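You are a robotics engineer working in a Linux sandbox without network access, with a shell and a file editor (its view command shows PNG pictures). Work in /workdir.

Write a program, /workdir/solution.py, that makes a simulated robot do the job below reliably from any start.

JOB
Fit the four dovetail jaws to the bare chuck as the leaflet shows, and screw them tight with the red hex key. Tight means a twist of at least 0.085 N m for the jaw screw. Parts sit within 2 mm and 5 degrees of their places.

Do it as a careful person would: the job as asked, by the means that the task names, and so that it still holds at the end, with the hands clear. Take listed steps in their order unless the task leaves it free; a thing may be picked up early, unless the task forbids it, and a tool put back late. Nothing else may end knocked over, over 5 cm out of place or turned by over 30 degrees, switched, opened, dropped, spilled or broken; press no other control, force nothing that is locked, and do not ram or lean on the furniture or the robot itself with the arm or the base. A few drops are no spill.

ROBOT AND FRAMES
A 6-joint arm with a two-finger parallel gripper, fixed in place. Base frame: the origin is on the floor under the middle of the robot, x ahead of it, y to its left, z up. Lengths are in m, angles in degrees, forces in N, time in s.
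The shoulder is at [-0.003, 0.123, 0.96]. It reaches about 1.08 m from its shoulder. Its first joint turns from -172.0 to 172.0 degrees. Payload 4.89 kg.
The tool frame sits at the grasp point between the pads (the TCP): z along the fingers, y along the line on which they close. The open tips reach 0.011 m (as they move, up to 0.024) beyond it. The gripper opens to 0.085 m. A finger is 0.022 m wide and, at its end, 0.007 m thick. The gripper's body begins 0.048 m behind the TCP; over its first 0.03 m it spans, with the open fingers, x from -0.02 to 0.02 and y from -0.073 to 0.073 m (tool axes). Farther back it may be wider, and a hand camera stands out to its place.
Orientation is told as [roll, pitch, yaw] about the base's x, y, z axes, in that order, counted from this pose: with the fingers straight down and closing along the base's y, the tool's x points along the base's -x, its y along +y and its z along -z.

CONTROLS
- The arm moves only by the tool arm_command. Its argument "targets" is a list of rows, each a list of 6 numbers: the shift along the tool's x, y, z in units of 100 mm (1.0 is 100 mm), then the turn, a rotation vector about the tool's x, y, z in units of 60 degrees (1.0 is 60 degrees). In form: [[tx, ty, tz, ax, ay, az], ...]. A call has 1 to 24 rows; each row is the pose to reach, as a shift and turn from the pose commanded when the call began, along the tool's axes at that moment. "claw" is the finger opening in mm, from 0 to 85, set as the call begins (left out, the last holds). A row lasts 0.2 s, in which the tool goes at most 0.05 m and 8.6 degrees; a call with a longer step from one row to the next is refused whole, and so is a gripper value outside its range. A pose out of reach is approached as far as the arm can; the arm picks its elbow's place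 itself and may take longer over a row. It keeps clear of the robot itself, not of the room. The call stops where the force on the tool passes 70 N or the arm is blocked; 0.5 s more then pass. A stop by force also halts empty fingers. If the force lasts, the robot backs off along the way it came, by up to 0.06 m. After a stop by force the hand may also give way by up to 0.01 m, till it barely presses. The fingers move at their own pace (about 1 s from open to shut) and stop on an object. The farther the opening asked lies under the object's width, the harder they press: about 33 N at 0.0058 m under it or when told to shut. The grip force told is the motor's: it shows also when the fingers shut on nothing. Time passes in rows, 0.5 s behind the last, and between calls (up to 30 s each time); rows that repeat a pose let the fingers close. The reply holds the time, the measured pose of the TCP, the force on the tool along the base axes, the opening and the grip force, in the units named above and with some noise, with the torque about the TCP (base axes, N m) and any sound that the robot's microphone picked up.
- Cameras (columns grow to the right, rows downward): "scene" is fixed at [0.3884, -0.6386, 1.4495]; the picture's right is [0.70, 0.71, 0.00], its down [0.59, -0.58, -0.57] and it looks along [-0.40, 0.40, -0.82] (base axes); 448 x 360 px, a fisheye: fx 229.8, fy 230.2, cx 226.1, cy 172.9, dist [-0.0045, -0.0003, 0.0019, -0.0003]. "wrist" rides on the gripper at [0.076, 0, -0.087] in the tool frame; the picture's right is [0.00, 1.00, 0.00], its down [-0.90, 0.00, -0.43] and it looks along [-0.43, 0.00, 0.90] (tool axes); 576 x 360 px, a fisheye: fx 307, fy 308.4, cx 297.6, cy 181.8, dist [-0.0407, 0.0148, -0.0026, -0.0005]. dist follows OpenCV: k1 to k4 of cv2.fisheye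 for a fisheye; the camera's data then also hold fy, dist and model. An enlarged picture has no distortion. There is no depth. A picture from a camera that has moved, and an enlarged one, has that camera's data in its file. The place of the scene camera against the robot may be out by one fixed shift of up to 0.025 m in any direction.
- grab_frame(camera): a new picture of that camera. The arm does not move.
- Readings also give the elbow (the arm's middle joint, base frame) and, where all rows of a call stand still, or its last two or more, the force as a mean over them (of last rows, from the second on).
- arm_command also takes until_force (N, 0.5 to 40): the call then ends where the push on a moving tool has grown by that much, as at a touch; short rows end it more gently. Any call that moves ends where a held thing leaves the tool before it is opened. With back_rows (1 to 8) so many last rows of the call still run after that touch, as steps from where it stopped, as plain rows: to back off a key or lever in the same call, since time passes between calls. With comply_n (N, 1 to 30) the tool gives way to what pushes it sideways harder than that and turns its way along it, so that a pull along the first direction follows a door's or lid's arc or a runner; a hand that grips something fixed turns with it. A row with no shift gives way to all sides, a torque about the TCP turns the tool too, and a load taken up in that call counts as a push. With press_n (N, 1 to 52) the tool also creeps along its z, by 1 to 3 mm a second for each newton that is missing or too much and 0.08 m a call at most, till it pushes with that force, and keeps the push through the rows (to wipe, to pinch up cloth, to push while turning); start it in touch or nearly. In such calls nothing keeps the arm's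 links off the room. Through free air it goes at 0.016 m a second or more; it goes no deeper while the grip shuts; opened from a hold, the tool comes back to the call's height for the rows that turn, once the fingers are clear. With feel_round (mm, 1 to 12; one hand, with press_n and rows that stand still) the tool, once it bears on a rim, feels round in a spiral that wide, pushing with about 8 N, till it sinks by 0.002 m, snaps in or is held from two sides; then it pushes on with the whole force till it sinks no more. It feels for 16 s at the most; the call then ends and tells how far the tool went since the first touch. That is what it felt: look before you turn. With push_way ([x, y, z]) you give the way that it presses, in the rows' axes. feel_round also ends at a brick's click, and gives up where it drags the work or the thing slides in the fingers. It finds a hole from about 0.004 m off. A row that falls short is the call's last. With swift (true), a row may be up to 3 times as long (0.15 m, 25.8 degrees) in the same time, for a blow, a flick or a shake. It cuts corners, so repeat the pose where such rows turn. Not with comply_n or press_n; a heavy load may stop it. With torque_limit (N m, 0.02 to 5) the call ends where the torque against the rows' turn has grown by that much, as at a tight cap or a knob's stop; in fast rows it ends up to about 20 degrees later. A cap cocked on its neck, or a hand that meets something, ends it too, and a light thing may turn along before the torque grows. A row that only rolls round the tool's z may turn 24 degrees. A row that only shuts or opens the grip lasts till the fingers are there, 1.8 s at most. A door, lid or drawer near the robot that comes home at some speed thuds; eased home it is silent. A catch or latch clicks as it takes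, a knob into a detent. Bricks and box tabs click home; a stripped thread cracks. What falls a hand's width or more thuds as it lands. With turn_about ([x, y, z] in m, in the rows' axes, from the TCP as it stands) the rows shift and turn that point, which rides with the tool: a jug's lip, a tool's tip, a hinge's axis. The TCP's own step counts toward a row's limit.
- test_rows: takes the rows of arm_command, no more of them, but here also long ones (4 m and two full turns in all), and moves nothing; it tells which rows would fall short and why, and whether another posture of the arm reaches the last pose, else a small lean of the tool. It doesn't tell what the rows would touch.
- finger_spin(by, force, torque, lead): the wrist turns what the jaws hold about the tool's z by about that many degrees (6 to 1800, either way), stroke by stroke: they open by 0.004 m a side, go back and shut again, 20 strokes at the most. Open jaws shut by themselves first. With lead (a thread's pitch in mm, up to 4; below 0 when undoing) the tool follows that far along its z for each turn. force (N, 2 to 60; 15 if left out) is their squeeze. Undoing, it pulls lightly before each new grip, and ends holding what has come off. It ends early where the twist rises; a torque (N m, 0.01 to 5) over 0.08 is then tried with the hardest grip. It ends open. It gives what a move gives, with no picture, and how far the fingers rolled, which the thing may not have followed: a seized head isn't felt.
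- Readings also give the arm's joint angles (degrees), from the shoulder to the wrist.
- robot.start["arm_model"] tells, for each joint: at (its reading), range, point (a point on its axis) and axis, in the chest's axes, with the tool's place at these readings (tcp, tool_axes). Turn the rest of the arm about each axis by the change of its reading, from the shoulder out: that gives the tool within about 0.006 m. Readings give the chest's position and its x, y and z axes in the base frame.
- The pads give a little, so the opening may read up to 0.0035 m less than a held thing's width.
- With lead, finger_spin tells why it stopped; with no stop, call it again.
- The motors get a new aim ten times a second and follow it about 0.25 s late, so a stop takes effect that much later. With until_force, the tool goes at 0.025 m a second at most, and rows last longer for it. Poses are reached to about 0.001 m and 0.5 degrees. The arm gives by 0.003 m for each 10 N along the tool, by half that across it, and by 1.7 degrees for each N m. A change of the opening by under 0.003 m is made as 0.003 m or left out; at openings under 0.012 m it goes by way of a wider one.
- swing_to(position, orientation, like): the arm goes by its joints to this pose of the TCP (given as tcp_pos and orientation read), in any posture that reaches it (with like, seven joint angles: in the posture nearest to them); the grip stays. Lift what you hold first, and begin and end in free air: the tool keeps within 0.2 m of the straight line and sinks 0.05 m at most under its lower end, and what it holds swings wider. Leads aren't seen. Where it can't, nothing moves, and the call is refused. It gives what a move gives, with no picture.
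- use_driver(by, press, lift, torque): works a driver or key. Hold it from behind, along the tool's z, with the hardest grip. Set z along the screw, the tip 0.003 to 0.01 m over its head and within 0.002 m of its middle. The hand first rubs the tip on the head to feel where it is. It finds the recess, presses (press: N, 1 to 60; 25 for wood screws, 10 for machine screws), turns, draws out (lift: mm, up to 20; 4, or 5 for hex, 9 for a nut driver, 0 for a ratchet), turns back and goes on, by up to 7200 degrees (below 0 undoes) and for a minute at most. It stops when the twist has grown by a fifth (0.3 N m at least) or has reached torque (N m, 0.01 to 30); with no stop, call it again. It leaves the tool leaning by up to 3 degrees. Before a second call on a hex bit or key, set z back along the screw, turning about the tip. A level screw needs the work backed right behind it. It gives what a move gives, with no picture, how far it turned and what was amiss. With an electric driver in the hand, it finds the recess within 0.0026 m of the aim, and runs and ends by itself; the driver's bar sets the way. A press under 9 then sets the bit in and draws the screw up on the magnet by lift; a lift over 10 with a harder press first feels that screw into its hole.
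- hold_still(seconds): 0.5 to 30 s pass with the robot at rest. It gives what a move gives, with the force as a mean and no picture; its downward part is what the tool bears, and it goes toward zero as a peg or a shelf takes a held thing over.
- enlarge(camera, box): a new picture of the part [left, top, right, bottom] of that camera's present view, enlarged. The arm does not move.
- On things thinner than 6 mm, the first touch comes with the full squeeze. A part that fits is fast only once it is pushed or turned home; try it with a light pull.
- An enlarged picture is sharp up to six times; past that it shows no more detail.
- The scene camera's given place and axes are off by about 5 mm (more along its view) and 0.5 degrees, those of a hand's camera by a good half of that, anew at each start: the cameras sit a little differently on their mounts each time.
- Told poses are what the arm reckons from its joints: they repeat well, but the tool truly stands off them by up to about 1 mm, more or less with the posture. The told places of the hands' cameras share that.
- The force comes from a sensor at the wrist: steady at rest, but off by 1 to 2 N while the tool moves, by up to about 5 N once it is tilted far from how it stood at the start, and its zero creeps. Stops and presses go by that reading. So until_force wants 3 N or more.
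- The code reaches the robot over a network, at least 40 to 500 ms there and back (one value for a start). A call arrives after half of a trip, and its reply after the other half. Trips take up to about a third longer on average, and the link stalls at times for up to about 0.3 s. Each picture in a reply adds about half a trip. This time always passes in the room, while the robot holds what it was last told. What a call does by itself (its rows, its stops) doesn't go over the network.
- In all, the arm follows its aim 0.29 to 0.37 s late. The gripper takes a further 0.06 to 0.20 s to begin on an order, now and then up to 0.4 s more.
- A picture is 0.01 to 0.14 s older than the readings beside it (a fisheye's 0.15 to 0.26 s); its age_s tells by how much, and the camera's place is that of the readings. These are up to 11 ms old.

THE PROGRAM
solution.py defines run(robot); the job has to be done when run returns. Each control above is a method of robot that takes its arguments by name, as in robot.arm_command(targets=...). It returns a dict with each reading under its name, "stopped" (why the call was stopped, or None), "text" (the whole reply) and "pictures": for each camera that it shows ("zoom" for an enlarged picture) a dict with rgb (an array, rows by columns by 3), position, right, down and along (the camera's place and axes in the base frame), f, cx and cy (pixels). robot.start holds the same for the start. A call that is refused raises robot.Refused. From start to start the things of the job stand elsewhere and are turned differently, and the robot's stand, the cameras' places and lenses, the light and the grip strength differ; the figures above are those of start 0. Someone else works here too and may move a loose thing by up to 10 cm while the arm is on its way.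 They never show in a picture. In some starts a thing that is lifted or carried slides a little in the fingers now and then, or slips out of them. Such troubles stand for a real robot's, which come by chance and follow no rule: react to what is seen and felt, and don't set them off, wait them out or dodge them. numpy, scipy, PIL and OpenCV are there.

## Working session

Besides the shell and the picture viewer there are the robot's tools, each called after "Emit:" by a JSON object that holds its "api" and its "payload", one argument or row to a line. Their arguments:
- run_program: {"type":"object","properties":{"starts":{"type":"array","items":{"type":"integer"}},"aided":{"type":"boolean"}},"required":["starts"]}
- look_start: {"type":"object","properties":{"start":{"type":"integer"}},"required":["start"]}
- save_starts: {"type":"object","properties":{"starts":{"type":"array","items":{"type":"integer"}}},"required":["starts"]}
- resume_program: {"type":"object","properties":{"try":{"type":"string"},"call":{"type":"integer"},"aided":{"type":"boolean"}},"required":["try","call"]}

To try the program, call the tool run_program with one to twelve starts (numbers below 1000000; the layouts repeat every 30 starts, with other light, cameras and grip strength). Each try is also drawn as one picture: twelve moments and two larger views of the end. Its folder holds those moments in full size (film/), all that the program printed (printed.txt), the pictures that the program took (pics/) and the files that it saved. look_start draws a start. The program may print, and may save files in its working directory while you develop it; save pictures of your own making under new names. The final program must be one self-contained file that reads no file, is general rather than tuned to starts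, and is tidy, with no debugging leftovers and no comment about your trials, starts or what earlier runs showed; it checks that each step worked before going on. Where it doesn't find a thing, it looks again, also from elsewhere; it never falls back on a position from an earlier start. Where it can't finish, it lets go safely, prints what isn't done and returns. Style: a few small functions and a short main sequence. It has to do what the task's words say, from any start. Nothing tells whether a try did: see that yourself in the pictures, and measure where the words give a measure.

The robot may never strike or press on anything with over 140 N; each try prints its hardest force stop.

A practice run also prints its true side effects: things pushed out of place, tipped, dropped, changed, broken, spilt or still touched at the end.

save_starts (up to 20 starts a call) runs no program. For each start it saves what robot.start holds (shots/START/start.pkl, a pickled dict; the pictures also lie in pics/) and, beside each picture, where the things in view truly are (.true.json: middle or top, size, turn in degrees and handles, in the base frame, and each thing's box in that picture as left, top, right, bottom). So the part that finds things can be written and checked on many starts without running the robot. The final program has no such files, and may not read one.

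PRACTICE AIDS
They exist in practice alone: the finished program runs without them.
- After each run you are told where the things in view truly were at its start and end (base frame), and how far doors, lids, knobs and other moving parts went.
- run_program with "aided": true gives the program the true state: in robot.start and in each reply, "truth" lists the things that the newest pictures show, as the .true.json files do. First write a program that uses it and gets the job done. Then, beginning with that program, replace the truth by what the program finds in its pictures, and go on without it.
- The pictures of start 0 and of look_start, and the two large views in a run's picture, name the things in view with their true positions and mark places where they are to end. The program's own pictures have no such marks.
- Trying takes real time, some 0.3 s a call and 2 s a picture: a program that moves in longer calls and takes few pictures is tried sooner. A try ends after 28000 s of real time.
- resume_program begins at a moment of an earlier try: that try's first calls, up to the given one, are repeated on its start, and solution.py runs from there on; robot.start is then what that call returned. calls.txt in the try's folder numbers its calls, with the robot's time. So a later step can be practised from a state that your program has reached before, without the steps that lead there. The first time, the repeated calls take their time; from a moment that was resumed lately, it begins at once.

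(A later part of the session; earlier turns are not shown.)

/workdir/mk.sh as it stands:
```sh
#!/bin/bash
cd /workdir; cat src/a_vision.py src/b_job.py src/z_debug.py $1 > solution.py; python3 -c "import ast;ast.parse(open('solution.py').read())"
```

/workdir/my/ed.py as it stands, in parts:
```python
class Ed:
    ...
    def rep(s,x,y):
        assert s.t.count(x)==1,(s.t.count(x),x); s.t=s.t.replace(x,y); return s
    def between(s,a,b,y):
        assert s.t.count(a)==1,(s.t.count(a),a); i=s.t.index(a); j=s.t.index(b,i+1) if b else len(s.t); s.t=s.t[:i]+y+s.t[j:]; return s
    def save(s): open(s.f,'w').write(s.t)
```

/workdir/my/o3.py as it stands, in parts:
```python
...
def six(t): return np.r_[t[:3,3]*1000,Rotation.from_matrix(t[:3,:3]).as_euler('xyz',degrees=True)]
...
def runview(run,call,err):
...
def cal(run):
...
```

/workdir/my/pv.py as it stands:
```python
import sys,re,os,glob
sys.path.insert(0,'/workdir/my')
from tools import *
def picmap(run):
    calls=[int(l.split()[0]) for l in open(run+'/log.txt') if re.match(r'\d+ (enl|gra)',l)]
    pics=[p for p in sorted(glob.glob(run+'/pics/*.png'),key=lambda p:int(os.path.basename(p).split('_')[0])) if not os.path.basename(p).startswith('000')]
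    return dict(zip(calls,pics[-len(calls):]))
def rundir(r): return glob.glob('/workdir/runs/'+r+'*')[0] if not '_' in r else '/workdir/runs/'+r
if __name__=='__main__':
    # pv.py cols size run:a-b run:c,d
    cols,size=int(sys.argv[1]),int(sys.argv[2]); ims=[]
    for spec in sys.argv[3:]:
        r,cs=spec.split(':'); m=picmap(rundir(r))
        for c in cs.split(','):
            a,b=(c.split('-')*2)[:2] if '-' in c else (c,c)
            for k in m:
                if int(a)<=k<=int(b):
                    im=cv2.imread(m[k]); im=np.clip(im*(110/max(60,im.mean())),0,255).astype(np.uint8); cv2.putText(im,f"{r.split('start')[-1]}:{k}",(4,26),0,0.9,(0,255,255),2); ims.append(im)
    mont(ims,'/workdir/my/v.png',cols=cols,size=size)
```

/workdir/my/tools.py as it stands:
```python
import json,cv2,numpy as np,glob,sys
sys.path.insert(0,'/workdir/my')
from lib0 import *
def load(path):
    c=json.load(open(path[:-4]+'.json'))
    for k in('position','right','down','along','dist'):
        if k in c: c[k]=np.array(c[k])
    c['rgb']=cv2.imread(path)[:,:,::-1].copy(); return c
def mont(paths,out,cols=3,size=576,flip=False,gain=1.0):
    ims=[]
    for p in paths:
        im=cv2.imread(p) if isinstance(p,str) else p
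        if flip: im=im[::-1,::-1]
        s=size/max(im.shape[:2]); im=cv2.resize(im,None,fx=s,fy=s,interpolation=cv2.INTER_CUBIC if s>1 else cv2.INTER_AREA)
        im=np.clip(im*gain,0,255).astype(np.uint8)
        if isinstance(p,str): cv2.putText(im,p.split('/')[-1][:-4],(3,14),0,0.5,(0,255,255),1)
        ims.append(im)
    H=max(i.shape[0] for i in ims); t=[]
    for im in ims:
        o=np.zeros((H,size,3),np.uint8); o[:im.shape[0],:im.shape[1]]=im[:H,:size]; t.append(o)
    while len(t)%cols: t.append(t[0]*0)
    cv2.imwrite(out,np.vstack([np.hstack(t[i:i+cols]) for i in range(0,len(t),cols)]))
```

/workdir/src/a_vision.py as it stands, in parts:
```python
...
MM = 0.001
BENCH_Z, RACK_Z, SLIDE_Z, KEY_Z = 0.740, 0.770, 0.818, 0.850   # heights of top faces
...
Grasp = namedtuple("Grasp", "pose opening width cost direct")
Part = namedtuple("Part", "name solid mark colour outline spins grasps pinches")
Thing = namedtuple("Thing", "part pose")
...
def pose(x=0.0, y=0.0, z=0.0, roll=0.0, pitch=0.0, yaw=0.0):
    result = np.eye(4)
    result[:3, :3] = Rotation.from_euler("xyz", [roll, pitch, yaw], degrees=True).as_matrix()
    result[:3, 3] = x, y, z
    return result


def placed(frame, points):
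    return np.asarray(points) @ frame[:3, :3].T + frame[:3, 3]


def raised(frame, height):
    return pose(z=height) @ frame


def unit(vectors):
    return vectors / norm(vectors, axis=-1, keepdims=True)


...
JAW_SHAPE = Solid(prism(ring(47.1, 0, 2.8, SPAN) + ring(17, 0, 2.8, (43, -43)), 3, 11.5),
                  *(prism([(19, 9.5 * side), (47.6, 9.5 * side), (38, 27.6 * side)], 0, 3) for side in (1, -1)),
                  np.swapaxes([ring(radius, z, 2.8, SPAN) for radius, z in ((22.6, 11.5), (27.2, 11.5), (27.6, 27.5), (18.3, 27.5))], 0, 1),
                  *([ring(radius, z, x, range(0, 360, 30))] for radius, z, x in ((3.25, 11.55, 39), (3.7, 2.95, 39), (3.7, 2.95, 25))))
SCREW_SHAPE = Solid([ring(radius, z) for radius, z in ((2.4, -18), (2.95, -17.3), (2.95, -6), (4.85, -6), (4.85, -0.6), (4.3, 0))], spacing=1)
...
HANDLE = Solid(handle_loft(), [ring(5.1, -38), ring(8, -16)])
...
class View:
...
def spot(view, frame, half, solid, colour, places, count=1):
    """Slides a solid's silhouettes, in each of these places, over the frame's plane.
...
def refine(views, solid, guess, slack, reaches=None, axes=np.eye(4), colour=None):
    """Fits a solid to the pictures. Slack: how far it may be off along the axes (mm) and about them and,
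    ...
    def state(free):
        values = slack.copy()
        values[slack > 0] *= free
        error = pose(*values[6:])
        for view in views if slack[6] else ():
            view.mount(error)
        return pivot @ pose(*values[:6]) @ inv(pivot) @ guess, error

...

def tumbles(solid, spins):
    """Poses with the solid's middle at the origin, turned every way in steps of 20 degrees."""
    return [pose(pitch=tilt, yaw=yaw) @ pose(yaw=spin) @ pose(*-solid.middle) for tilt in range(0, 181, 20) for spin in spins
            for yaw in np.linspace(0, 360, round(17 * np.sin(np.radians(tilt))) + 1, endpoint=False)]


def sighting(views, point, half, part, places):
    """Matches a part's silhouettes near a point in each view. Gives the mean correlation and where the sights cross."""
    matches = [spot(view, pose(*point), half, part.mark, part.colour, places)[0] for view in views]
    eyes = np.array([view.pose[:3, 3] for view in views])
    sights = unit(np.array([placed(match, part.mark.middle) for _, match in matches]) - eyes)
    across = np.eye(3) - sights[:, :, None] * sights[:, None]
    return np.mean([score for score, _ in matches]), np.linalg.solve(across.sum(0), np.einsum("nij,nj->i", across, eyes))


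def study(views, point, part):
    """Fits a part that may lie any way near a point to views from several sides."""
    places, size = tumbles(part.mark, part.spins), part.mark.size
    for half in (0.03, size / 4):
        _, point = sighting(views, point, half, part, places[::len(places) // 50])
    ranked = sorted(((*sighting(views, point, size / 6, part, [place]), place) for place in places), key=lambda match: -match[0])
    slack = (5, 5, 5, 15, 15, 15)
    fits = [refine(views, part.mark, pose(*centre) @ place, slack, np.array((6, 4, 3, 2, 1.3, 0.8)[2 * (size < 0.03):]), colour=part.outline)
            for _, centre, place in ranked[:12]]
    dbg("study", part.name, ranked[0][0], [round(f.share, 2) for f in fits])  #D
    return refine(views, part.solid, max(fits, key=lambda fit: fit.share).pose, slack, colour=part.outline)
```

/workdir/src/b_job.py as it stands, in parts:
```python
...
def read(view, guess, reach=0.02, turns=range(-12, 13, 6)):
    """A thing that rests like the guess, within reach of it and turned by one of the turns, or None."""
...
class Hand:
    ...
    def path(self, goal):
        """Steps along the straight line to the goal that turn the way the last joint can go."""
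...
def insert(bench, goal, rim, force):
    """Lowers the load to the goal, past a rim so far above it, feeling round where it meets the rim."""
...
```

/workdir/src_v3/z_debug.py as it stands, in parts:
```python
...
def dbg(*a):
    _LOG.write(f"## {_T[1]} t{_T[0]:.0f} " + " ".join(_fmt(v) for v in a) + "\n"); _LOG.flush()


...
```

```bash
cd /workdir; cat my/t27.py; cat my/o3.py; cat my/drop.py; cat my/collect_drop.py; cat my/ed.py; ls; ls tries 2>/dev/null | tail -30
```

```text
from o3 import *
from multiprocessing import Pool
P={'jaw':Part('jaw',JAW_SHAPE,JAW_SHAPE,GREY,None,range(0,360,20),0,0),'screw':Part('screw',SCREW_SHAPE,SCREW_SHAPE,BLACK,DARK,(0,),0,0),'key':Part('key',KEY_SHAPE,HANDLE,RED,None,range(0,180,20),0,0)}
def cases():
    out={}
    for d in sorted(glob.glob('/workdir/runs/020*')):
        for l in open(d+'/log.txt'):
            if ' FALLEN ' in l:
                w=l.replace('<','').split(); out.setdefault((os.path.basename(d),w[4],tuple(float(v)/1000 for v in w[5:8]),w[-1]),[]).append(int(w[1]))
    return [(*k,v) for k,v in out.items() if len(v)>1]
def go(c):
    R,n,p,t,calls=c; ch,err=cal(R); V=[runview(R,k,err) for k in calls]; log=[]; a_vision.dbg=lambda *a: log.append(a); t0=time.time()
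    f=study(V,np.array(p)+(.004,-.006,.01 if p[2]<.77 else -.02),P[n])
    tilt=np.degrees(np.arccos(f.pose[2,2])); low=placed(f.pose,P[n].solid.corners)[:,2].min()
    print(R[9:],n,len(V),f't{t}->{tilt:.0f} share {f.share:.2f} ncc {log[0][2]:.2f} err',((placed(f.pose,P[n].solid.middle)-p)*1000).round(1),f'low {low*1000-740:.1f}',np.sort(log[0][3])[::-1][:5],f'{time.time()-t0:.0f}s',flush=True)
    return draw(V[len(V)//2],f.pose,P[n].solid,n!='screw',crop=1.1)
if __name__=='__main__':
    with Pool(2) as Q: mont(Q.map(go,[c for c in cases() if c[1] in sys.argv[1]],1),'/workdir/my/v.png',cols=8,size=200)
import sys; sys.path.insert(0,'/workdir/my'); sys.path.insert(0,'/workdir/src')
from show import D,mont,load,pickle,glob
from a_vision import *
import a_vision
from pv import picmap
import re,time,os
np.set_printoptions(suppress=True,precision=2,linewidth=200)
def six(t): return np.r_[t[:3,3]*1000,Rotation.from_matrix(t[:3,:3]).as_euler('xyz',degrees=True)]
_c={}
def runview(run,call,err):
    run='/workdir/runs/'+run
    if run not in _c:
        rows=[]
        for l in open(run+'/log.txt'):
            k=re.match(r'(\d+) .* p(\[.*?\]) o(\[.*?\]) .* w([\d.]+) g',l)
            if k: rows.append((int(k[1]),pose(*eval(k[2]),*eval(k[3]))@DOWN,float(k[4])*1000))
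        _c[run]=(picmap(run),rows)
    m,rows=_c[run]; _,tool,w=[r for r in rows if r[0]<call][-1]
    return View(load(m[call]),tool,w,err)
def logged(run,tag,call=None):
    out=[]
    for l in open('/workdir/runs/'+run+'/log.txt'):
        if l.startswith('##') and len(l.split())>3 and l.split()[3]==tag and (call is None or int(l.split()[1])==call):
            out.append([int(l.split()[1])]+[pose(*(np.array(v.split(),float)*[MM,MM,MM,1,1,1])) for v in re.findall('<(.*?)>',l)])
    return out
def cal(run):
    c,ch,err=logged(run,'calibrate')[0][:3]
    if int(run[:3])>17: return ch,err
    f=f'/workdir/runs/{run}/cal.pkl'
    if not os.path.exists(f):
        C=[int(l.split()[0]) for l in open('/workdir/runs/'+run+'/log.txt') if re.match(r'\d+ (enl|gra)',l)]
        r=refine([runview(run,k,np.eye(4)) for k in C if k<=c][-5:],SLIDES,ch,(5,5,0,0,0,3,3,3,4,.4,.4,.4),(9,6,4,2.5,1.5,1,.8))
        print('cal',run,r.share,six(inv(ch)@r.pose),six(r.camera_error))
        pickle.dump((r.pose,r.camera_error),open(f,'wb'))
    return pickle.load(open(f,'rb'))
def draw(view,thing,solid,creases=True,gain=None,crop=None,col=(0,255,0),im=None):
    if im is None:
        rgb=view.lens['rgb']; im=np.clip(rgb[:,:,::-1]*(gain or 115/max(60,rgb.mean())),0,255).astype(np.uint8).copy()
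    P=placed(thing,solid.edges(placed(inv(thing),view.pose[:3,3]),creases)[0]); ok=view.unhidden(P)
    u,v=pixels(view.lens,placed(inv(view.pose),P))
    for a,b,o in zip(u,v,ok): cv2.circle(im,(int(a*16),int(b*16)),14,col if o else (0,0,255),-1,cv2.LINE_AA,4)
    if crop:
        h=int(max(np.ptp(u),np.ptp(v))*crop); a,b=int((u.max()+u.min())/2),int((v.max()+v.min())/2)
        im=im[max(0,b-h):b+h,max(0,a-h):a+h]
    return im


# ---- practice drop test: lets go of a carried thing somewhere on its way
_DROP = dict(left=None)
_send = Hand.send


def _dropping_send(self, steps, **options):
    if self.load and _DROP["left"] is not None:
        length = norm(steps[-1][:3, 3])
        if length > _DROP["left"] or "until_force" in options:
            k = 0 if "until_force" in options else sum(norm(s[:3, 3]) < _DROP["left"] for s in steps)
            if k: _send(self, steps[:k])
            rest = [inv(steps[k - 1]) @ s for s in steps[k:k + 3]] if k else [np.eye(4)] if "until_force" in options else steps[:3]
            thing, self.load, _DROP["left"] = Thing(self.load.part, self.pose @ self.load.pose), None, None
            _send(self, rest, claw=min(85, self.grasp.opening + 15))
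            dbg("DROP", thing.part.name, thing.pose)
            raise Mishap("the thing slipped out of the fingers")
        _DROP["left"] -= length
    return _send(self, steps, **options)


Hand.send = _dropping_send


def _run(robot):
    rng = np.random.default_rng(int(abs(robot.start["tcp_pos"][0]) * 1e4 + abs(robot.start["tcp_pos"][1]) * 1e6))
    hand = Hand(robot)
    bench = Bench(hand, calibrate(hand, find_chuck(hand)))
    seated = rng.choice([1, 2, 4, 4, 3, 0])
    for seat in bench.seats[:seated]:
        persist(bench, seat, jaw_is_fitted, fit_jaw)
    for seat in bench.seats[seated:]:
        seat.jaw = None
    bench.survey(SCREW)
    for k, part in enumerate([JAW] * (4 - seated) + [SCREW] * 4 + [KEY]):
        seat = bench.seats[seated] if part is JAW else bench.seats[k % 4]
        _DROP["left"] = rng.uniform(0.02, 0.3)
        try:
            if not bench.found(part): continue
            goal = seat.place if part is JAW else seat.place @ pose(0.039, 0, 0.021)
            cost, thing, spin, grasp = choose(bench, part, goal)
            if cost == np.inf: continue
            take(bench, thing, spin, grasp)
            if part is KEY:
                bench.travel(pose(*placed(bench.frame, (-0.09, 0.11, 0.235)), yaw=heading(bench.frame[:, 0])) @ DOWN)
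            else:
                bench.travel(raised(hand.holding_at(goal), 0.04))
            hand.touch(hand.pose)
        except Mishap as m:
            dbg("MISHAP", m)
            if hand.load: _DROP["left"] = 0; hand.load = None; hand.grip(60)
    truth = {}
    for place in ((0, 0.03), (-0.18, 0.03), (-0.1, 0.14), (0, -0.12), (-0.2, -0.1)):
        bench.overview(*place); dbg("OVERVIEW", bench.rack)
        for t in robot.grab_frame(camera="wrist")["truth"]:
            if t["name"] in ("dovetail jaw", "jaw screw", "red hex key"): truth[tuple(t["centre"])] = t
    done = []
    for c, t in truth.items():
        c = np.array(c)
        if t["tilt"] < 4 or any(norm(c - d) < 0.004 for d in done) or c[2] < 0.7: continue
        done.append(c)
        tools = [bench.inward(pose(*c[:2], 0.92, yaw=heading(c) + yaw) @ DOWN, 0.92) for yaw in range(-150, 151, 60)]
        tools = [tool for tool in tools if abs(posture(tool)[1]) < 165]
        far = sorted(gap(tool @ pose(*CAMERA), bench.frame) for tool in tools)[-3]
        for tool in tools:
            if gap(tool @ pose(*CAMERA), bench.frame) >= far:
                try:
                    bench.travel(tool); hand.look(c + rng.normal(0, 0.005, 3), 0.045 + {"dovetail jaw": 0.035, "jaw screw": 0.01, "red hex key": 0.06}[t["name"]])
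                    dbg("FALLEN", t["name"].split()[-1], pose(*c), t["tilt"])
                except Mishap as m:
                    dbg("MISHAP", m)
class Ed:
    def __init__(s,f): s.f='/workdir/src/'+f; s.t=open(s.f).read()
    def rep(s,x,y):
        assert s.t.count(x)==1,(s.t.count(x),x); s.t=s.t.replace(x,y); return s
    def between(s,a,b,y):
        assert s.t.count(a)==1,(s.t.count(a),a); i=s.t.index(a); j=s.t.index(b,i+1) if b else len(s.t); s.t=s.t[:i]+y+s.t[j:]; return s
    def save(s): open(s.f,'w').write(s.t)
mk.sh
my
pics
runs
shots
solution.py
src
src_v1
src_v2
src_v3
start0
```

```bash
cd /workdir; python3 - <<'E'
import sys; sys.path.insert(0,'my')
from ed import Ed
Ed('a_vision.py').rep('np.array((6, 4, 3, 2, 1.3, 0.8)[2 * (size < 0.03):])','(6, 4, 3, 2, 1.3, 0.8)[2 * (size < 0.03):]').save()
E
cd my; time OMP_NUM_THREADS=1 python3 t27.py jaw,screw,key
```

```text
16 screw 3 t78->73 share 0.77 ncc 0.78 err [-0.2 -0.  -0.9] low -2.1 [0.82 0.81 0.81 0.8  0.78] 6s
16 screw 3 t78->74 share 0.88 ncc 0.87 err [ 0.2 -0.3  0.3] low -0.9 [0.9  0.88 0.88 0.87 0.87] 6s
30 screw 3 t78->72 share 0.80 ncc 0.84 err [ 1.3 -0.  -1.1] low -2.4 [0.84 0.81 0.8  0.78 0.78] 6s
16 screw 3 t78->158 share 0.36 ncc 0.50 err [  1.2  13.5 -47.3] low -53.2 [0.36 0.34 0.33 0.32 0.32] 6s
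30 screw 3 t78->105 share 0.20 ncc 0.41 err [ 23.  -10.4 -24.8] low 45.3 [0.2  0.19 0.19 0.18 0.18] 6s
30 screw 3 t78->74 share 0.67 ncc 0.85 err [-0.1  0.9 -0.1] low -1.3 [0.69 0.66 0.64 0.64 0.63] 6s
33 screw 3 t180->98 share 0.23 ncc 0.22 err [ 5.4 -6.1 79. ] low 90.1 [0.22 0.22 0.22 0.21 0.2 ] 6s
30 key 3 t90->11 share 0.75 ncc 0.78 err [-51.3 -11.5 -43.3] low -87.7 [0.75 0.72 0.72 0.7  0.7 ] 29s
38 screw 3 t78->49 share 0.62 ncc 0.75 err [-1.5  1.8  1.2] low -2.5 [0.62 0.62 0.6  0.58 0.57] 5s
38 jaw 3 t141->142 share 0.66 ncc 0.84 err [ 0.4  0.2 -0.2] low -0.7 [0.67 0.67 0.66 0.66 0.66] 50s
38 key 3 t90->24 share 0.74 ncc 0.85 err [-53.6  31.4 -39.5] low -81.0 [0.78 0.76 0.75 0.74 0.74] 26s
39 screw 3 t78->72 share 0.73 ncc 0.89 err [-0.3  0.5 -2.2] low -3.6 [0.76 0.76 0.74 0.7  0.69] 5s
39 screw 3 t78->21 share 0.55 ncc 0.69 err [-10.5  -1.8  11.9] low 6.6 [0.59 0.55 0.54 0.52 0.52] 6s
41 screw 3 t78->72 share 0.64 ncc 0.88 err [-0.4 -1.9 -0.3] low -1.7 [0.71 0.69 0.68 0.68 0.67] 6s
41 screw 3 t180->7 share 0.74 ncc 0.89 err [-0.2 -0.5 -7.4] low 22.4 [0.73 0.72 0.68 0.66 0.66] 6s
39 key 3 t4->4 share 0.67 ncc 0.77 err [ 0.2  0.2 -0.9] low 3.2 [0.75 0.75 0.75 0.74 0.74] 26s
41 key 3 t90->23 share 0.38 ncc 0.90 err [ 25.5  -5.3 -41.4] low -83.2 [0.72 0.71 0.7  0.7  0.7 ] 26s
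42 jaw 3 t141->141 share 0.76 ncc 0.75 err [ 0.9  0.1 -1.9] low -2.3 [0.76 0.76 0.72 0.34 0.29] 51s
42 jaw 3 t90->90 share 0.90 ncc 0.45 err [-0.   0.5 -1. ] low -1.4 [0.9  0.9  0.9  0.9  0.56] 48s
42 screw 3 t36->24 share 0.36 ncc 0.44 err [15.  -7.  52.1] low 50.9 [0.37 0.33 0.33 0.32 0.3 ] 6s
42 screw 3 t78->73 share 0.82 ncc 0.88 err [ 0.3  0.8 -1.4] low -2.6 [0.87 0.85 0.75 0.68 0.67] 7s
42 screw 3 t117->119 share 0.94 ncc 0.62 err [-0.3  0.3 -2. ] low -2.3 [0.92 0.92 0.92 0.7  0.69] 6s
42 jaw 3 t90->90 share 0.74 ncc 0.77 err [ 0.1  0.1 -0.5] low -0.8 [0.75 0.74 0.74 0.74 0.74] 49s
42 key 3 t69->69 share 0.68 ncc 0.82 err [ 0.1 -0.2 -1.7] low -2.3 [0.68 0.68 0.67 0.65 0.65] 28s
44 screw 3 t78->2 share 0.75 ncc 0.88 err [-13.8  12.3   2.7] low -2.4 [0.79 0.77 0.75 0.75 0.73] 6s
44 jaw 3 t90->90 share 0.75 ncc 0.75 err [ 0.1  1.  -1.4] low -1.8 [0.74 0.74 0.74 0.74 0.51] 48s
real	4m16.873s
user	7m27.257s
sys	0m0.691s
```

View /workdir/my/v.png

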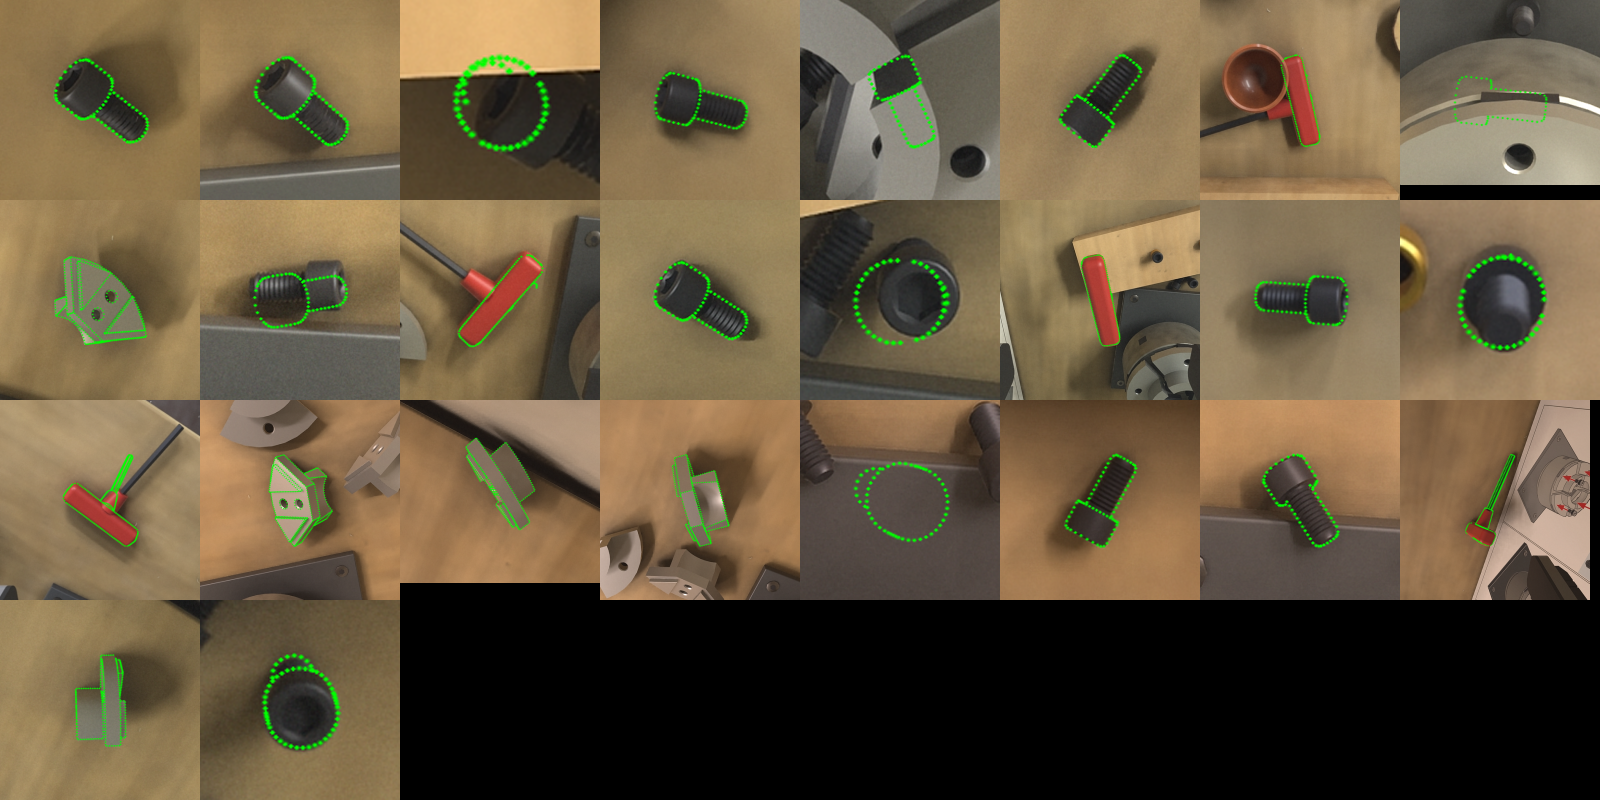

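```bash
cd /workdir; python3 - <<'E'
import sys; sys.path.insert(0,'my')
from ed import Ed
e=Ed('a_vision.py')
e.rep('"name solid mark colour outline spins grasps pinches"','"name solid mark colour outline tumbles grasps pinches"')
e.between('def tumbles(','def sighting','''def tumbles(solid, tilts, spins):
    """Poses with the solid's middle at the origin, tilted every way and spun about its own axis."""
    return [pose(pitch=tilt, yaw=yaw) @ pose(yaw=spin) @ pose(*-solid.middle) for tilt in tilts for spin in spins
            for yaw in np.linspace(0, 360, round(22 * np.sin(np.radians(tilt))) + 1, endpoint=False)]


''')
e.between('def study(',None,'''def study(views, point, part):
    """Fits a part that may lie any way near a point to views from several sides."""
    size = part.mark.size
    for half in (0.03, size / 4):
        _, point = sighting(views, point, half, part, part.tumbles[::len(part.tumbles) // 50])
    ranked = sorted(((*sighting(views, point, size / 6, part, [place]), place) for place in part.tumbles), key=lambda match: -match[0])
    fits = [refine(views, part.solid, pose(*centre) @ place, (5, 5, 5, 15, 15, 15), (6, 4, 3, 2, 1.3, 0.8, 0.8)[2 * (size < 0.03):],
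                   colour=part.outline) for _, centre, place in ranked[:12]]
    dbg("study", part.name, ranked[0][0], [round(f.share, 2) for f in fits])  #D
    return max(fits, key=lambda fit: fit.share)
''')
e.save()
s=open('my/t27.py').read()
s=s.replace("range(0,360,20),0,0)","tumbles(JAW_SHAPE,range(0,181,23),range(0,360,24)),0,0)").replace("(0,),0,0)","tumbles(SCREW_SHAPE,(60,78,100,120,180),(0,)),0,0)").replace("range(0,180,20),0,0)","tumbles(HANDLE,(70,90,110),range(0,180,20)),0,0)")
open('my/t27.py','w').write(s)
E
cd my; time OMP_NUM_THREADS=1 python3 t27.py jaw,screw,key
```

```text
16 screw 3 t78->74 share 0.89 ncc 0.85 err [ 0.2 -0.3  0.4] low -0.7 [0.89 0.88 0.87 0.86 0.86] 7s
16 screw 3 t78->72 share 0.83 ncc 0.78 err [-0.2 -0.  -1. ] low -2.3 [0.83 0.81 0.81 0.79 0.79] 8s
16 screw 3 t78->61 share 0.32 ncc 0.46 err [  3.2   8.8 -29.7] low -32.2 [0.32 0.28 0.28 0.25 0.25] 7s
30 screw 3 t78->75 share 0.83 ncc 0.86 err [ 1.3 -0.  -1. ] low -2.0 [0.83 0.82 0.79 0.76 0.75] 7s
30 screw 3 t78->103 share 0.37 ncc 0.36 err [10.3 12.4 24.4] low 94.8 [0.37 0.36 0.35 0.35 0.34] 7s
30 screw 3 t78->76 share 0.66 ncc 0.86 err [-0.1  1.  -0.1] low -1.0 [0.66 0.66 0.65 0.64 0.64] 7s
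33 screw 3 t180->73 share 0.34 ncc 0.40 err [ 0.8 -7.   4.9] low 16.7 [0.34 0.33 0.33 0.32 0.3 ] 7s
30 key 3 t90->91 share 0.70 ncc 0.72 err [ 1.5 -0.   1.3] low -0.1 [0.7  0.69 0.68 0.68 0.68] 21s
38 screw 3 t78->76 share 0.63 ncc 0.74 err [-0.1  2.1  0.1] low -0.8 [0.63 0.63 0.61 0.6  0.59] 8s
38 key 3 t90->90 share 0.87 ncc 0.89 err [ 0.6 -0.4 -0.6] low -1.2 [0.87 0.87 0.87 0.86 0.86] 19s
39 screw 3 t78->78 share 0.77 ncc 0.88 err [-0.3  0.4 -2.2] low -2.9 [0.77 0.76 0.75 0.73 0.73] 7s
38 jaw 3 t141->142 share 0.68 ncc 0.83 err [ 0.4  0.2 -0.2] low -0.7 [0.68 0.68 0.68 0.68 0.67] 46s
39 screw 3 t78->59 share 0.35 ncc 0.42 err [ 4.2 -9.3 22.8] low 20.0 [0.35 0.35 0.35 0.34 0.33] 7s
41 screw 3 t78->73 share 0.71 ncc 0.85 err [-0.5 -1.9 -0.2] low -1.4 [0.71 0.69 0.67 0.65 0.64] 7s
39 key 3 t4->80 share 0.45 ncc 0.75 err [-42.9 -10.4  36.2] low 80.9 [0.45 0.45 0.43 0.42 0.38] 19s
41 screw 3 t180->174 share 0.65 ncc 0.87 err [-0.1 -1.6  3. ] low 32.6 [0.65 0.47 0.45 0.41 0.4 ] 7s
41 key 3 t90->90 share 0.81 ncc 0.89 err [-0.8 -0.3 -1. ] low -1.4 [0.81 0.81 0.8  0.8  0.8 ] 21s
42 jaw 3 t141->141 share 0.77 ncc 0.75 err [ 0.9  0.1 -1.9] low -2.3 [0.77 0.76 0.76 0.33 0.29] 46s
42 jaw 3 t90->90 share 0.91 ncc 0.44 err [-0.   0.4 -0.8] low -1.3 [0.91 0.9  0.9  0.9  0.55] 45s
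42 screw 3 t36->168 share 0.38 ncc 0.39 err [15.5 -8.  55. ] low 53.3 [0.38 0.31 0.3  0.28 0.25] 7s
42 screw 3 t78->77 share 0.91 ncc 0.88 err [ 0.3  0.8 -1.2] low -1.9 [0.91 0.9  0.89 0.85 0.8 ] 7s
42 screw 3 t117->120 share 0.92 ncc 0.61 err [-0.3  0.3 -1.9] low -2.2 [0.92 0.9  0.71 0.7  0.69] 7s
42 jaw 3 t90->90 share 0.75 ncc 0.72 err [ 0.1  0.1 -0.5] low -0.8 [0.75 0.75 0.75 0.75 0.75] 45s
42 key 3 t69->69 share 0.68 ncc 0.85 err [ 0.1 -0.2 -1.7] low -2.2 [0.68 0.67 0.67 0.3  0.29] 21s
44 screw 3 t78->70 share 0.28 ncc 0.48 err [-13.2  -9.5  33.2] low 31.5 [0.28 0.28 0.28 0.28 0.27] 8s
44 jaw 3 t90->90 share 0.75 ncc 0.78 err [ 0.1  1.  -1.4] low -1.8 [0.75 0.74 0.72 0.49 0.32] 44s
real	3m54.686s
user	6m56.329s
sys	0m0.659s
```

```bash
cd /workdir; grep -n -A2 "OVERVIEW" runs/020_start38/log.txt | cut -c1-700 | head -8; grep "limits" runs/020_start38/log.txt; ls runs | grep 020; cat my/pv.py | head -20
```

```text
258:## 197 t327 OVERVIEW <862.2 -55.6 770.0 0.0 0.0 87.9>
259-198 gra {'camera': 'wrist'} jaw [0.78, 0.093, 0.829] y-89.0 t0 z[0.815, 0.842]; jaw [0.947, 0.135, 0.753] y-137.0 t0 z[0.74, 0.767]; jaw [-0.078, -0.628, 0.013] y4.0 t0 z[0.0, 0.027]; jaw [0.819, 0.278, 0.749] y64.0 t141 z[0.726, 0.772]; screw [0.672, -0.051, 0.774] y179.0 t0 z[0.765, 0.783]; screw [0.741, 0.031, 0.749] y-144.0 t0 z[0.74, 0.758]; screw [0.763, -0.052, 0.774] y180.0 t0 z[0.765, 0.783]; screw [0.78, 0.042, 0.744] y60.0 t78 z[0.736, 0.752]; key [0.913, 0.084, 0.748] y57.0 t90 z[0.74, 0.756]; rack [0.763, -0.053, 0.758] y-92.0 t0 z[0.74, 0.777]
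260-199 arm {'n': 6} t330.0 p[0.5997, 0.1554, 1.1001] o[0.4, 0.2, -0.4] F[0.2, 0.5, -0.1] T[-0.08, -0.01, 0.0] w0.0852 g0.1 j6 2.5
--
262:## 200 t330 OVERVIEW <862.2 -55.6 770.0 0.0 0.0 87.9>
263-201 gra {'camera': 'wrist'} jaw [0.78, 0.093, 0.829] y-89.0 t0 z[0.815, 0.842]; jaw [0.947, 0.135, 0.753] y-137.0 t0 z[0.74, 0.767]; jaw [-0.078, -0.628, 0.013] y4.0 t0 z[0.0, 0.027]; jaw [0.819, 0.278, 0.749] y64.0 t141 z[0.726, 0.772]; screw [0.763, -0.052, 0.774] y180.0 t0 z[0.765, 0.783]; rack [0.763, -0.053, 0.758] y-92.0 t0 z[0.74, 0.777]
264-202 arm {'n': 5} t333.1 p[0.6799, 0.2657, 1.0997] o[-0.1, 0.2, 0.1] F[0.3, 0.5, -0.1] T[-0.07, 0.0, -0.01] w0.0852 g0.1 j6 11.6
--
## 20 t35 limits 0.264 (-0.100 0.196)
020_start16
020_start30
020_start33
020_start34
020_start35
020_start38
020_start39
020_start41
020_start42
020_start44
020_start46
020_start48
import sys,re,os,glob
sys.path.insert(0,'/workdir/my')
from tools import *
def picmap(run):
    calls=[int(l.split()[0]) for l in open(run+'/log.txt') if re.match(r'\d+ (enl|gra)',l)]
    pics=[p for p in sorted(glob.glob(run+'/pics/*.png'),key=lambda p:int(os.path.basename(p).split('_')[0])) if not os.path.basename(p).startswith('000')]
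    return dict(zip(calls,pics[-len(calls):]))
def rundir(r): return glob.glob('/workdir/runs/'+r+'*')[0] if not '_' in r else '/workdir/runs/'+r
if __name__=='__main__':
    # pv.py cols size run:a-b run:c,d
    cols,size=int(sys.argv[1]),int(sys.argv[2]); ims=[]
    for spec in sys.argv[3:]:
        r,cs=spec.split(':'); m=picmap(rundir(r))
        for c in cs.split(','):
            a,b=(c.split('-')*2)[:2] if '-' in c else (c,c)
            for k in m:
                if int(a)<=k<=int(b):
                    im=cv2.imread(m[k]); im=np.clip(im*(110/max(60,im.mean())),0,255).astype(np.uint8); cv2.putText(im,f"{r.split('start')[-1]}:{k}",(4,26),0,0.9,(0,255,255),2); ims.append(im)
    mont(ims,'/workdir/my/v.png',cols=cols,size=size)
```

```bash
cd /workdir/my; cat > t28.py <<'E'
from t27 import *
P={'jaw':P['jaw'],'screw':P['screw'],'key':P['key']}
def go(R):
    L=open('/workdir/runs/'+R+'/log.txt').read().split('\n')
    ov=[i for i,l in enumerate(L) if ' OVERVIEW' in l]
    if not ov: return
    ch,err=cal(R); frame=raised(ch,BENCH_Z-SLIDE_Z); lim=[l for l in L if ' limits ' in l][0].replace('(','').replace(')','').split(); left=float(lim[4]); leaf=(float(lim[5]),float(lim[6]))
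    V=[runview(R,int(L[i+1].split()[0]),err) for i in ov]; T={}
    for i in ov:
        for n,c,t in re.findall(r'(jaw|screw|key) (\[.*?\]) y\S+ t(\d+)',L[i+1]): T[n,tuple(eval(c))]=int(t)
    def onb(p):
        x,y,_=placed(inv(frame),p); return np.hypot(x,y)>0.06 and x<np.polyval(leaf,y)+0.03 and -0.26<y<left
    for n,part in P.items():
        fallen=[np.array(c) for (k,c),t in T.items() if k==n and t>10 and c[2]>.7]
        if not fallen: continue
        known=[(np.array(c)+(0,0,.045*(k=='key')),P[k].mark.size) for (k,c),t in T.items() if t<=10 and (k!='screw' or abs(c[2]-.774)<.002)]+[(ch[:3,3]-(0,0,.02),.1)]
        t0=time.time(); pl=part.tumbles[::len(part.tumbles)//40]; M=[]
        for vi,v in enumerate(V):
            eye=v.pose[:3,3]
            for s,g in spot(v,frame@pose(-.04,0,0.008),0.28,part.mark,part.colour,pl,25):
                p=placed(g,part.mark.middle)
                if onb(p) and all(norm(np.cross(unit(p-eye),c-eye))>.5*sz for c,sz in known): M.append((s,vi,p))
        pts=np.array([m[2] for m in M]); S=np.array([m[0] for m in M])
        for mode in ('max','sum'):
            sc=S if mode=='max' else (cdist(pts,pts)<.006+part.mark.size/4)@(S**3)
            C=[]
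            for i in np.argsort(-sc):
                if all(norm(pts[i]-c[1])>.008+part.mark.size/2 for c in C): C.append((sc[i],pts[i]))
            out=[]
            for f in fallen:
                d=[norm(c[1][:2]-f[:2]) for c in C]; i=int(np.argmin(d)); out.append(f'#{i}({C[i][0]:.2f},{d[i]*1000:.0f}mm,z{f[2]*1000-740:.0f})')
            print(R[9:],n,mode,' '.join(out),np.array([c[0] for c in C[:7]]),f'{time.time()-t0:.0f}s',flush=True)
if __name__=='__main__':
    with Pool(2) as Q: Q.map(go,[os.path.basename(d) for d in sorted(glob.glob('/workdir/runs/020*'))],1)
E
time OMP_NUM_THREADS=1 python3 t28.py
```

```text
16 jaw max #0(0.63,7mm,z9) #5(0.54,4mm,z19) [0.63 0.59 0.57 0.56 0.55 0.54 0.49] 5s
16 jaw sum #0(0.95,7mm,z9) #4(0.68,4mm,z19) [0.95 0.86 0.81 0.76 0.68 0.4  0.35] 5s
30 screw max #1(0.77,1mm,z4) #20(0.58,61mm,z77) #0(0.80,4mm,z4) [0.8  0.77 0.74 0.71 0.69 0.68 0.68] 24s
30 screw sum #4(1.30,3mm,z4) #20(0.19,61mm,z77) #0(2.31,2mm,z4) [2.31 1.67 1.64 1.62 1.3  1.   0.88] 24s
30 key max #0(0.75,34mm,z8) [0.75 0.32 0.3  0.29 0.29 0.27 0.27] 4s
30 key sum #0(1.95,43mm,z8) [1.95 0.12 0.09 0.07 0.05 0.05 0.05] 4s
16 screw max #0(0.81,2mm,z4) #3(0.72,4mm,z4) #2(0.72,4mm,z4) [0.81 0.74 0.72 0.72 0.68 0.67 0.67] 24s
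16 screw sum #0(1.98,2mm,z4) #3(1.70,0mm,z4) #1(1.87,2mm,z4) [1.98 1.87 1.82 1.7  1.43 1.4  1.32] 24s
38 jaw max #0(0.73,3mm,z9) [0.73 0.59 0.54 0.53 0.49 0.48 0.45] 4s
38 jaw sum #0(1.51,1mm,z9) [1.51 0.89 0.81 0.37 0.31 0.28 0.22] 4s
33 screw max #15(0.56,51mm,z17) [0.78 0.78 0.7  0.68 0.66 0.66 0.64] 22s
33 screw sum #6(0.31,51mm,z17) [0.9  0.79 0.66 0.52 0.51 0.51 0.31] 22s
38 screw max #1(0.69,6mm,z4) [0.78 0.69 0.68 0.66 0.65 0.63 0.63] 24s
38 screw sum #3(1.12,7mm,z4) [2.01 1.65 1.28 1.12 0.83 0.52 0.52] 24s
38 key max #0(0.86,35mm,z8) [0.86 0.34 0.32 0.3  0.29 0.27 0.26] 4s
38 key sum #0(1.94,26mm,z8) [1.94 0.36 0.15 0.13 0.11 0.11 0.09] 4s
39 screw max #0(0.80,2mm,z4) #2(0.69,5mm,z4) [0.8  0.7  0.69 0.68 0.68 0.66 0.64] 25s
39 screw sum #0(2.47,2mm,z4) #1(1.51,5mm,z4) [2.47 1.51 1.07 0.88 0.77 0.57 0.37] 25s
42 jaw max #0(0.80,7mm,z9) #6(0.48,4mm,z17) #1(0.74,6mm,z17) [0.8  0.74 0.61 0.58 0.55 0.5  0.48] 5s
42 jaw sum #0(2.11,7mm,z9) #5(0.29,7mm,z17) #1(1.93,6mm,z17) [2.11 1.93 0.95 0.68 0.45 0.29 0.23] 5s
41 screw max #2(0.77,7mm,z4) #1(0.78,22mm,z39) [0.8  0.78 0.77 0.74 0.72 0.66 0.64] 24s
41 screw sum #1(1.76,7mm,z4) #8(0.48,22mm,z39) [2.14 1.76 1.02 0.96 0.67 0.66 0.59] 24s
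41 key max #0(0.75,32mm,z8) [0.75 0.33 0.3  0.29 0.29 0.28 0.27] 4s
41 key sum #0(1.20,35mm,z8) [1.2  0.23 0.11 0.09 0.07 0.07 0.06] 4s
44 jaw max #0(0.78,8mm,z20) [0.78 0.62 0.57 0.56 0.54 0.5  0.47] 4s
44 jaw sum #0(1.78,6mm,z20) [1.78 0.94 0.8  0.74 0.34 0.3  0.17] 4s
42 screw max #6(0.66,7mm,z8) #0(0.79,4mm,z4) #16(0.59,3mm,z8) [0.79 0.7  0.7  0.69 0.68 0.68 0.66] 26s
42 screw sum #16(0.28,7mm,z8) #0(2.25,2mm,z4) #19(0.20,3mm,z8) [2.25 1.11 0.98 0.71 0.69 0.65 0.63] 26s
42 key max #0(0.83,22mm,z21) [0.83 0.39 0.34 0.32 0.31 0.31 0.29] 5s
42 key sum #0(2.40,41mm,z21) [2.4  0.18 0.13 0.1  0.1  0.09 0.07] 5s
44 screw max #0(0.76,2mm,z4) [0.76 0.7  0.68 0.68 0.65 0.63 0.62] 24s
44 screw sum #0(2.95,9mm,z4) [2.95 1.34 0.74 0.63 0.58 0.56 0.46] 24s
real	1m58.436s
user	3m22.979s
sys	0m6.971s
```

```bash
cd /workdir/my; cat > t29.py <<'E'
from o3 import *
for d in sorted(glob.glob('/workdir/runs/019*')):
    R=os.path.basename(d); L=open(d+'/log.txt').read().split('\n'); last=None; rack=None
    st=pickle.load(open(d+'/state.pkl','rb')) if os.path.exists(d+'/state.pkl') else {}
    racks=[s['rack'] for s in st.values() if s['rack'] is not None]
    P=lambda l:[pose(*(np.array(v.split(),float)*[MM,MM,MM,1,1,1])) for v in re.findall('<(.*?)>',l)]
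    for l in L:
        if ' read key' in l: last=P(l)[0]
        if ' lean ' in l: key=last@P(l)[0]; sh=l.split()[4]
        if ' key hole ' in l:
            hole=racks[-1]@P(l)[0]
            print(R[9:],sh,six(inv(last)@key),'hole-est',(hole[:3,3]-placed(key,(0,0,-.08)))*1000,'hole-rack',six(P(l)[0])[:2],l.split()[5])
E
python3 t29.py; grep -h -A12 " key hole" ../runs/019_start{4,8,11,12}/log.txt | grep "##" | cut -c1-100
```

```text
10 0.877 [-0.4  0.  -1.   0.8  0.   0.1] hole-est [1.   0.31 0.99] hole-rack [-0.5 -0.2] 0.815
10 0.877 [-0.4  0.  -1.   0.8  0.   0.1] hole-est [0.69 0.5  0.99] hole-rack [-0.2  0. ] 0.814
11 0.793 [-0.4 -0.1 -0.3  1.  -0.3 -0. ] hole-est [ 3.2  -0.36  0.29] hole-rack [-0.3 -1.8] 0.884
11 0.820 [-0.6  0.1 -0.6  1.1 -0.5 -0.1] hole-est [ 1.25 -0.02  0.58] hole-rack [0.  0.5] 0.893
12 0.827 [-0.5  0.  -0.8  1.2 -0.5 -0.1] hole-est [ 1.48 -0.49  0.78] hole-rack [-1.  -1.4] 0.891
14 0.775 [-0.4  0.  -1.   1.3 -0.3 -0.1] hole-est [ 2.72 -0.77  0.98] hole-rack [-1. -1.] 0.883
14 0.829 [-0.5  0.1 -0.6  0.4 -2.1 -0.1] hole-est [0.72 0.72 0.54] hole-rack [0.2 0. ] 0.885
15 0.861 [-0.7 -0.2 -0.9  1.4 -0.4 -0. ] hole-est [ 4.75 -0.4   0.87] hole-rack [-0.3 -2.6] 0.882
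15 0.835 [-0.5 -0.2 -0.9  2.2 -0.9 -0.1] hole-est [ 1.36 -0.51  0.83] hole-rack [ 0.6 -0.2] 0.892
17 0.875 [-0.6  0.   0.   0.9 -0.3  0.1] hole-est [ 3.05  0.08 -0.01] hole-rack [ 0.8 -1. ] 0.892
17 0.770 [-1.  -0.  -1.1  0.7 -4.4  0. ] hole-est [1.87 0.2  0.86] hole-rack [ 0.  -0.3] 0.892
17 0.832 [-0.7  0.  -0.3  0.1 -3.8  0.1] hole-est [1.43 0.46 0.12] hole-rack [0.2 0. ] 0.893
17 0.862 [-0.5 -0.1  0.  -0.5 -1.5  0.1] hole-est [-1.53 -1.21 -0.03] hole-rack [-0.5 -0.6] 0.890
17 0.838 [-0.6  0.  -0.3 -0.8 -4.2  0.1] hole-est [-1.41  0.88  0.08] hole-rack [0.5 0.5] 0.886
17 0.782 [-0.5  0.  -0.4 -1.1 -4.2  0.2] hole-est [-1.06  0.25  0.17] hole-rack [0.5 0.6] 0.893
18 0.844 [-0.4 -0.1 -0.7  1.  -0.3 -0.1] hole-est [ 0.87 -0.58  0.69] hole-rack [-0.5 -0.2] 0.883
18 0.830 [-0.5 -0.2 -0.8  1.1 -0.3  0. ] hole-est [ 0.66 -0.01  0.78] hole-rack [0.3 0.2] 0.888
4 0.821 [-0.3 -0.1 -0.7  1.3 -0.3 -0. ] hole-est [ 2.78 -0.25  0.68] hole-rack [-0.3 -1.1] 0.886
4 0.806 [-0.9  0.1 -1.1  0.6 -4.2  0. ] hole-est [0.69 1.39 0.88] hole-rack [ 0.3 -0. ] 0.889
4 0.820 [-0.3  0.  -1.   1.4 -0.3  0. ] hole-est [ 1.62 -0.92  0.98] hole-rack [-0.2  0.3] 0.889
8 0.738 [-0.5 -0.1 -0.4  1.3 -0.3 -0.1] hole-est [ 1.59 -0.33  0.38] hole-rack [-0.3 -1.3] 0.884
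## 401 t930 key hole 0.886 <-0.3 -1.1 0.0 0.0 0.0 0.0>
## 403 t931 measure key (0.940 0.940 0.740 0.920 0.930 0.610 0.900 0.510 0.560) <0.9 -0.5 -1.1 -0.2 
## 410 t942 touch key (0.001 -0.017 0.591)
## 513 t1406 key hole 0.889 <0.3 -0.0 0.0 0.0 0.0 0.0>
## 515 t1408 measure key (0.950 0.930 0.760 0.970 0.890 0.670 0.880 0.500 0.650) <0.8 -0.5 -1.9 -0.4
## 519 t1415 touch key (0.347 -0.614 0.141)
## 520 t1416 felt (0.347 -0.613 0.041)
## 555 t1509 key hole 0.889 <-0.2 0.3 0.0 0.0 0.0 0.0>
## 557 t1510 measure key (0.940 0.930 0.610 0.820 0.790 0.590 0.800 0.770 0.550) <0.8 -0.5 0.1 -0.6 
## 564 t1521 touch key (0.260 -0.898 0.976)
## 483 t1367 key hole 0.884 <-0.3 -1.3 0.0 0.0 0.0 -0.0>
## 485 t1369 measure key (0.930 0.950 0.810 0.950 0.960 0.720 0.890 0.410 0.710) <-0.6 -0.1 -2.1 -0.
## 492 t1381 touch key (-0.112 0.350 -0.983)
## 436 t1138 key hole 0.884 <-0.3 -1.8 0.0 0.0 0.0 0.0>
## 438 t1139 measure key (0.980 0.980 0.780 0.930 0.920 0.730 0.900 0.470 0.720) <0.5 -0.2 -2.8 -0.1
## 445 t1150 touch key (0.544 0.076 -0.134)
## 531 t1517 key hole 0.893 <0.0 0.5 0.0 0.0 0.0 0.0>
## 533 t1518 measure key (0.940 0.910 0.800 0.950 0.880 0.730 0.900 0.360 0.670) <0.2 -0.2 -0.9 -0.1
## 540 t1528 touch key (-0.158 -0.054 -0.555)
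## 437 t1186 key hole 0.891 <-1.0 -1.4 0.0 0.0 0.0 0.0>
## 439 t1187 measure key (0.950 0.890 0.750 0.950 0.910 0.670 0.880 0.510 0.660) <-0.3 -0.3 -0.4 0.0
## 446 t1197 touch key (0.478 -0.097 -1.054)
```

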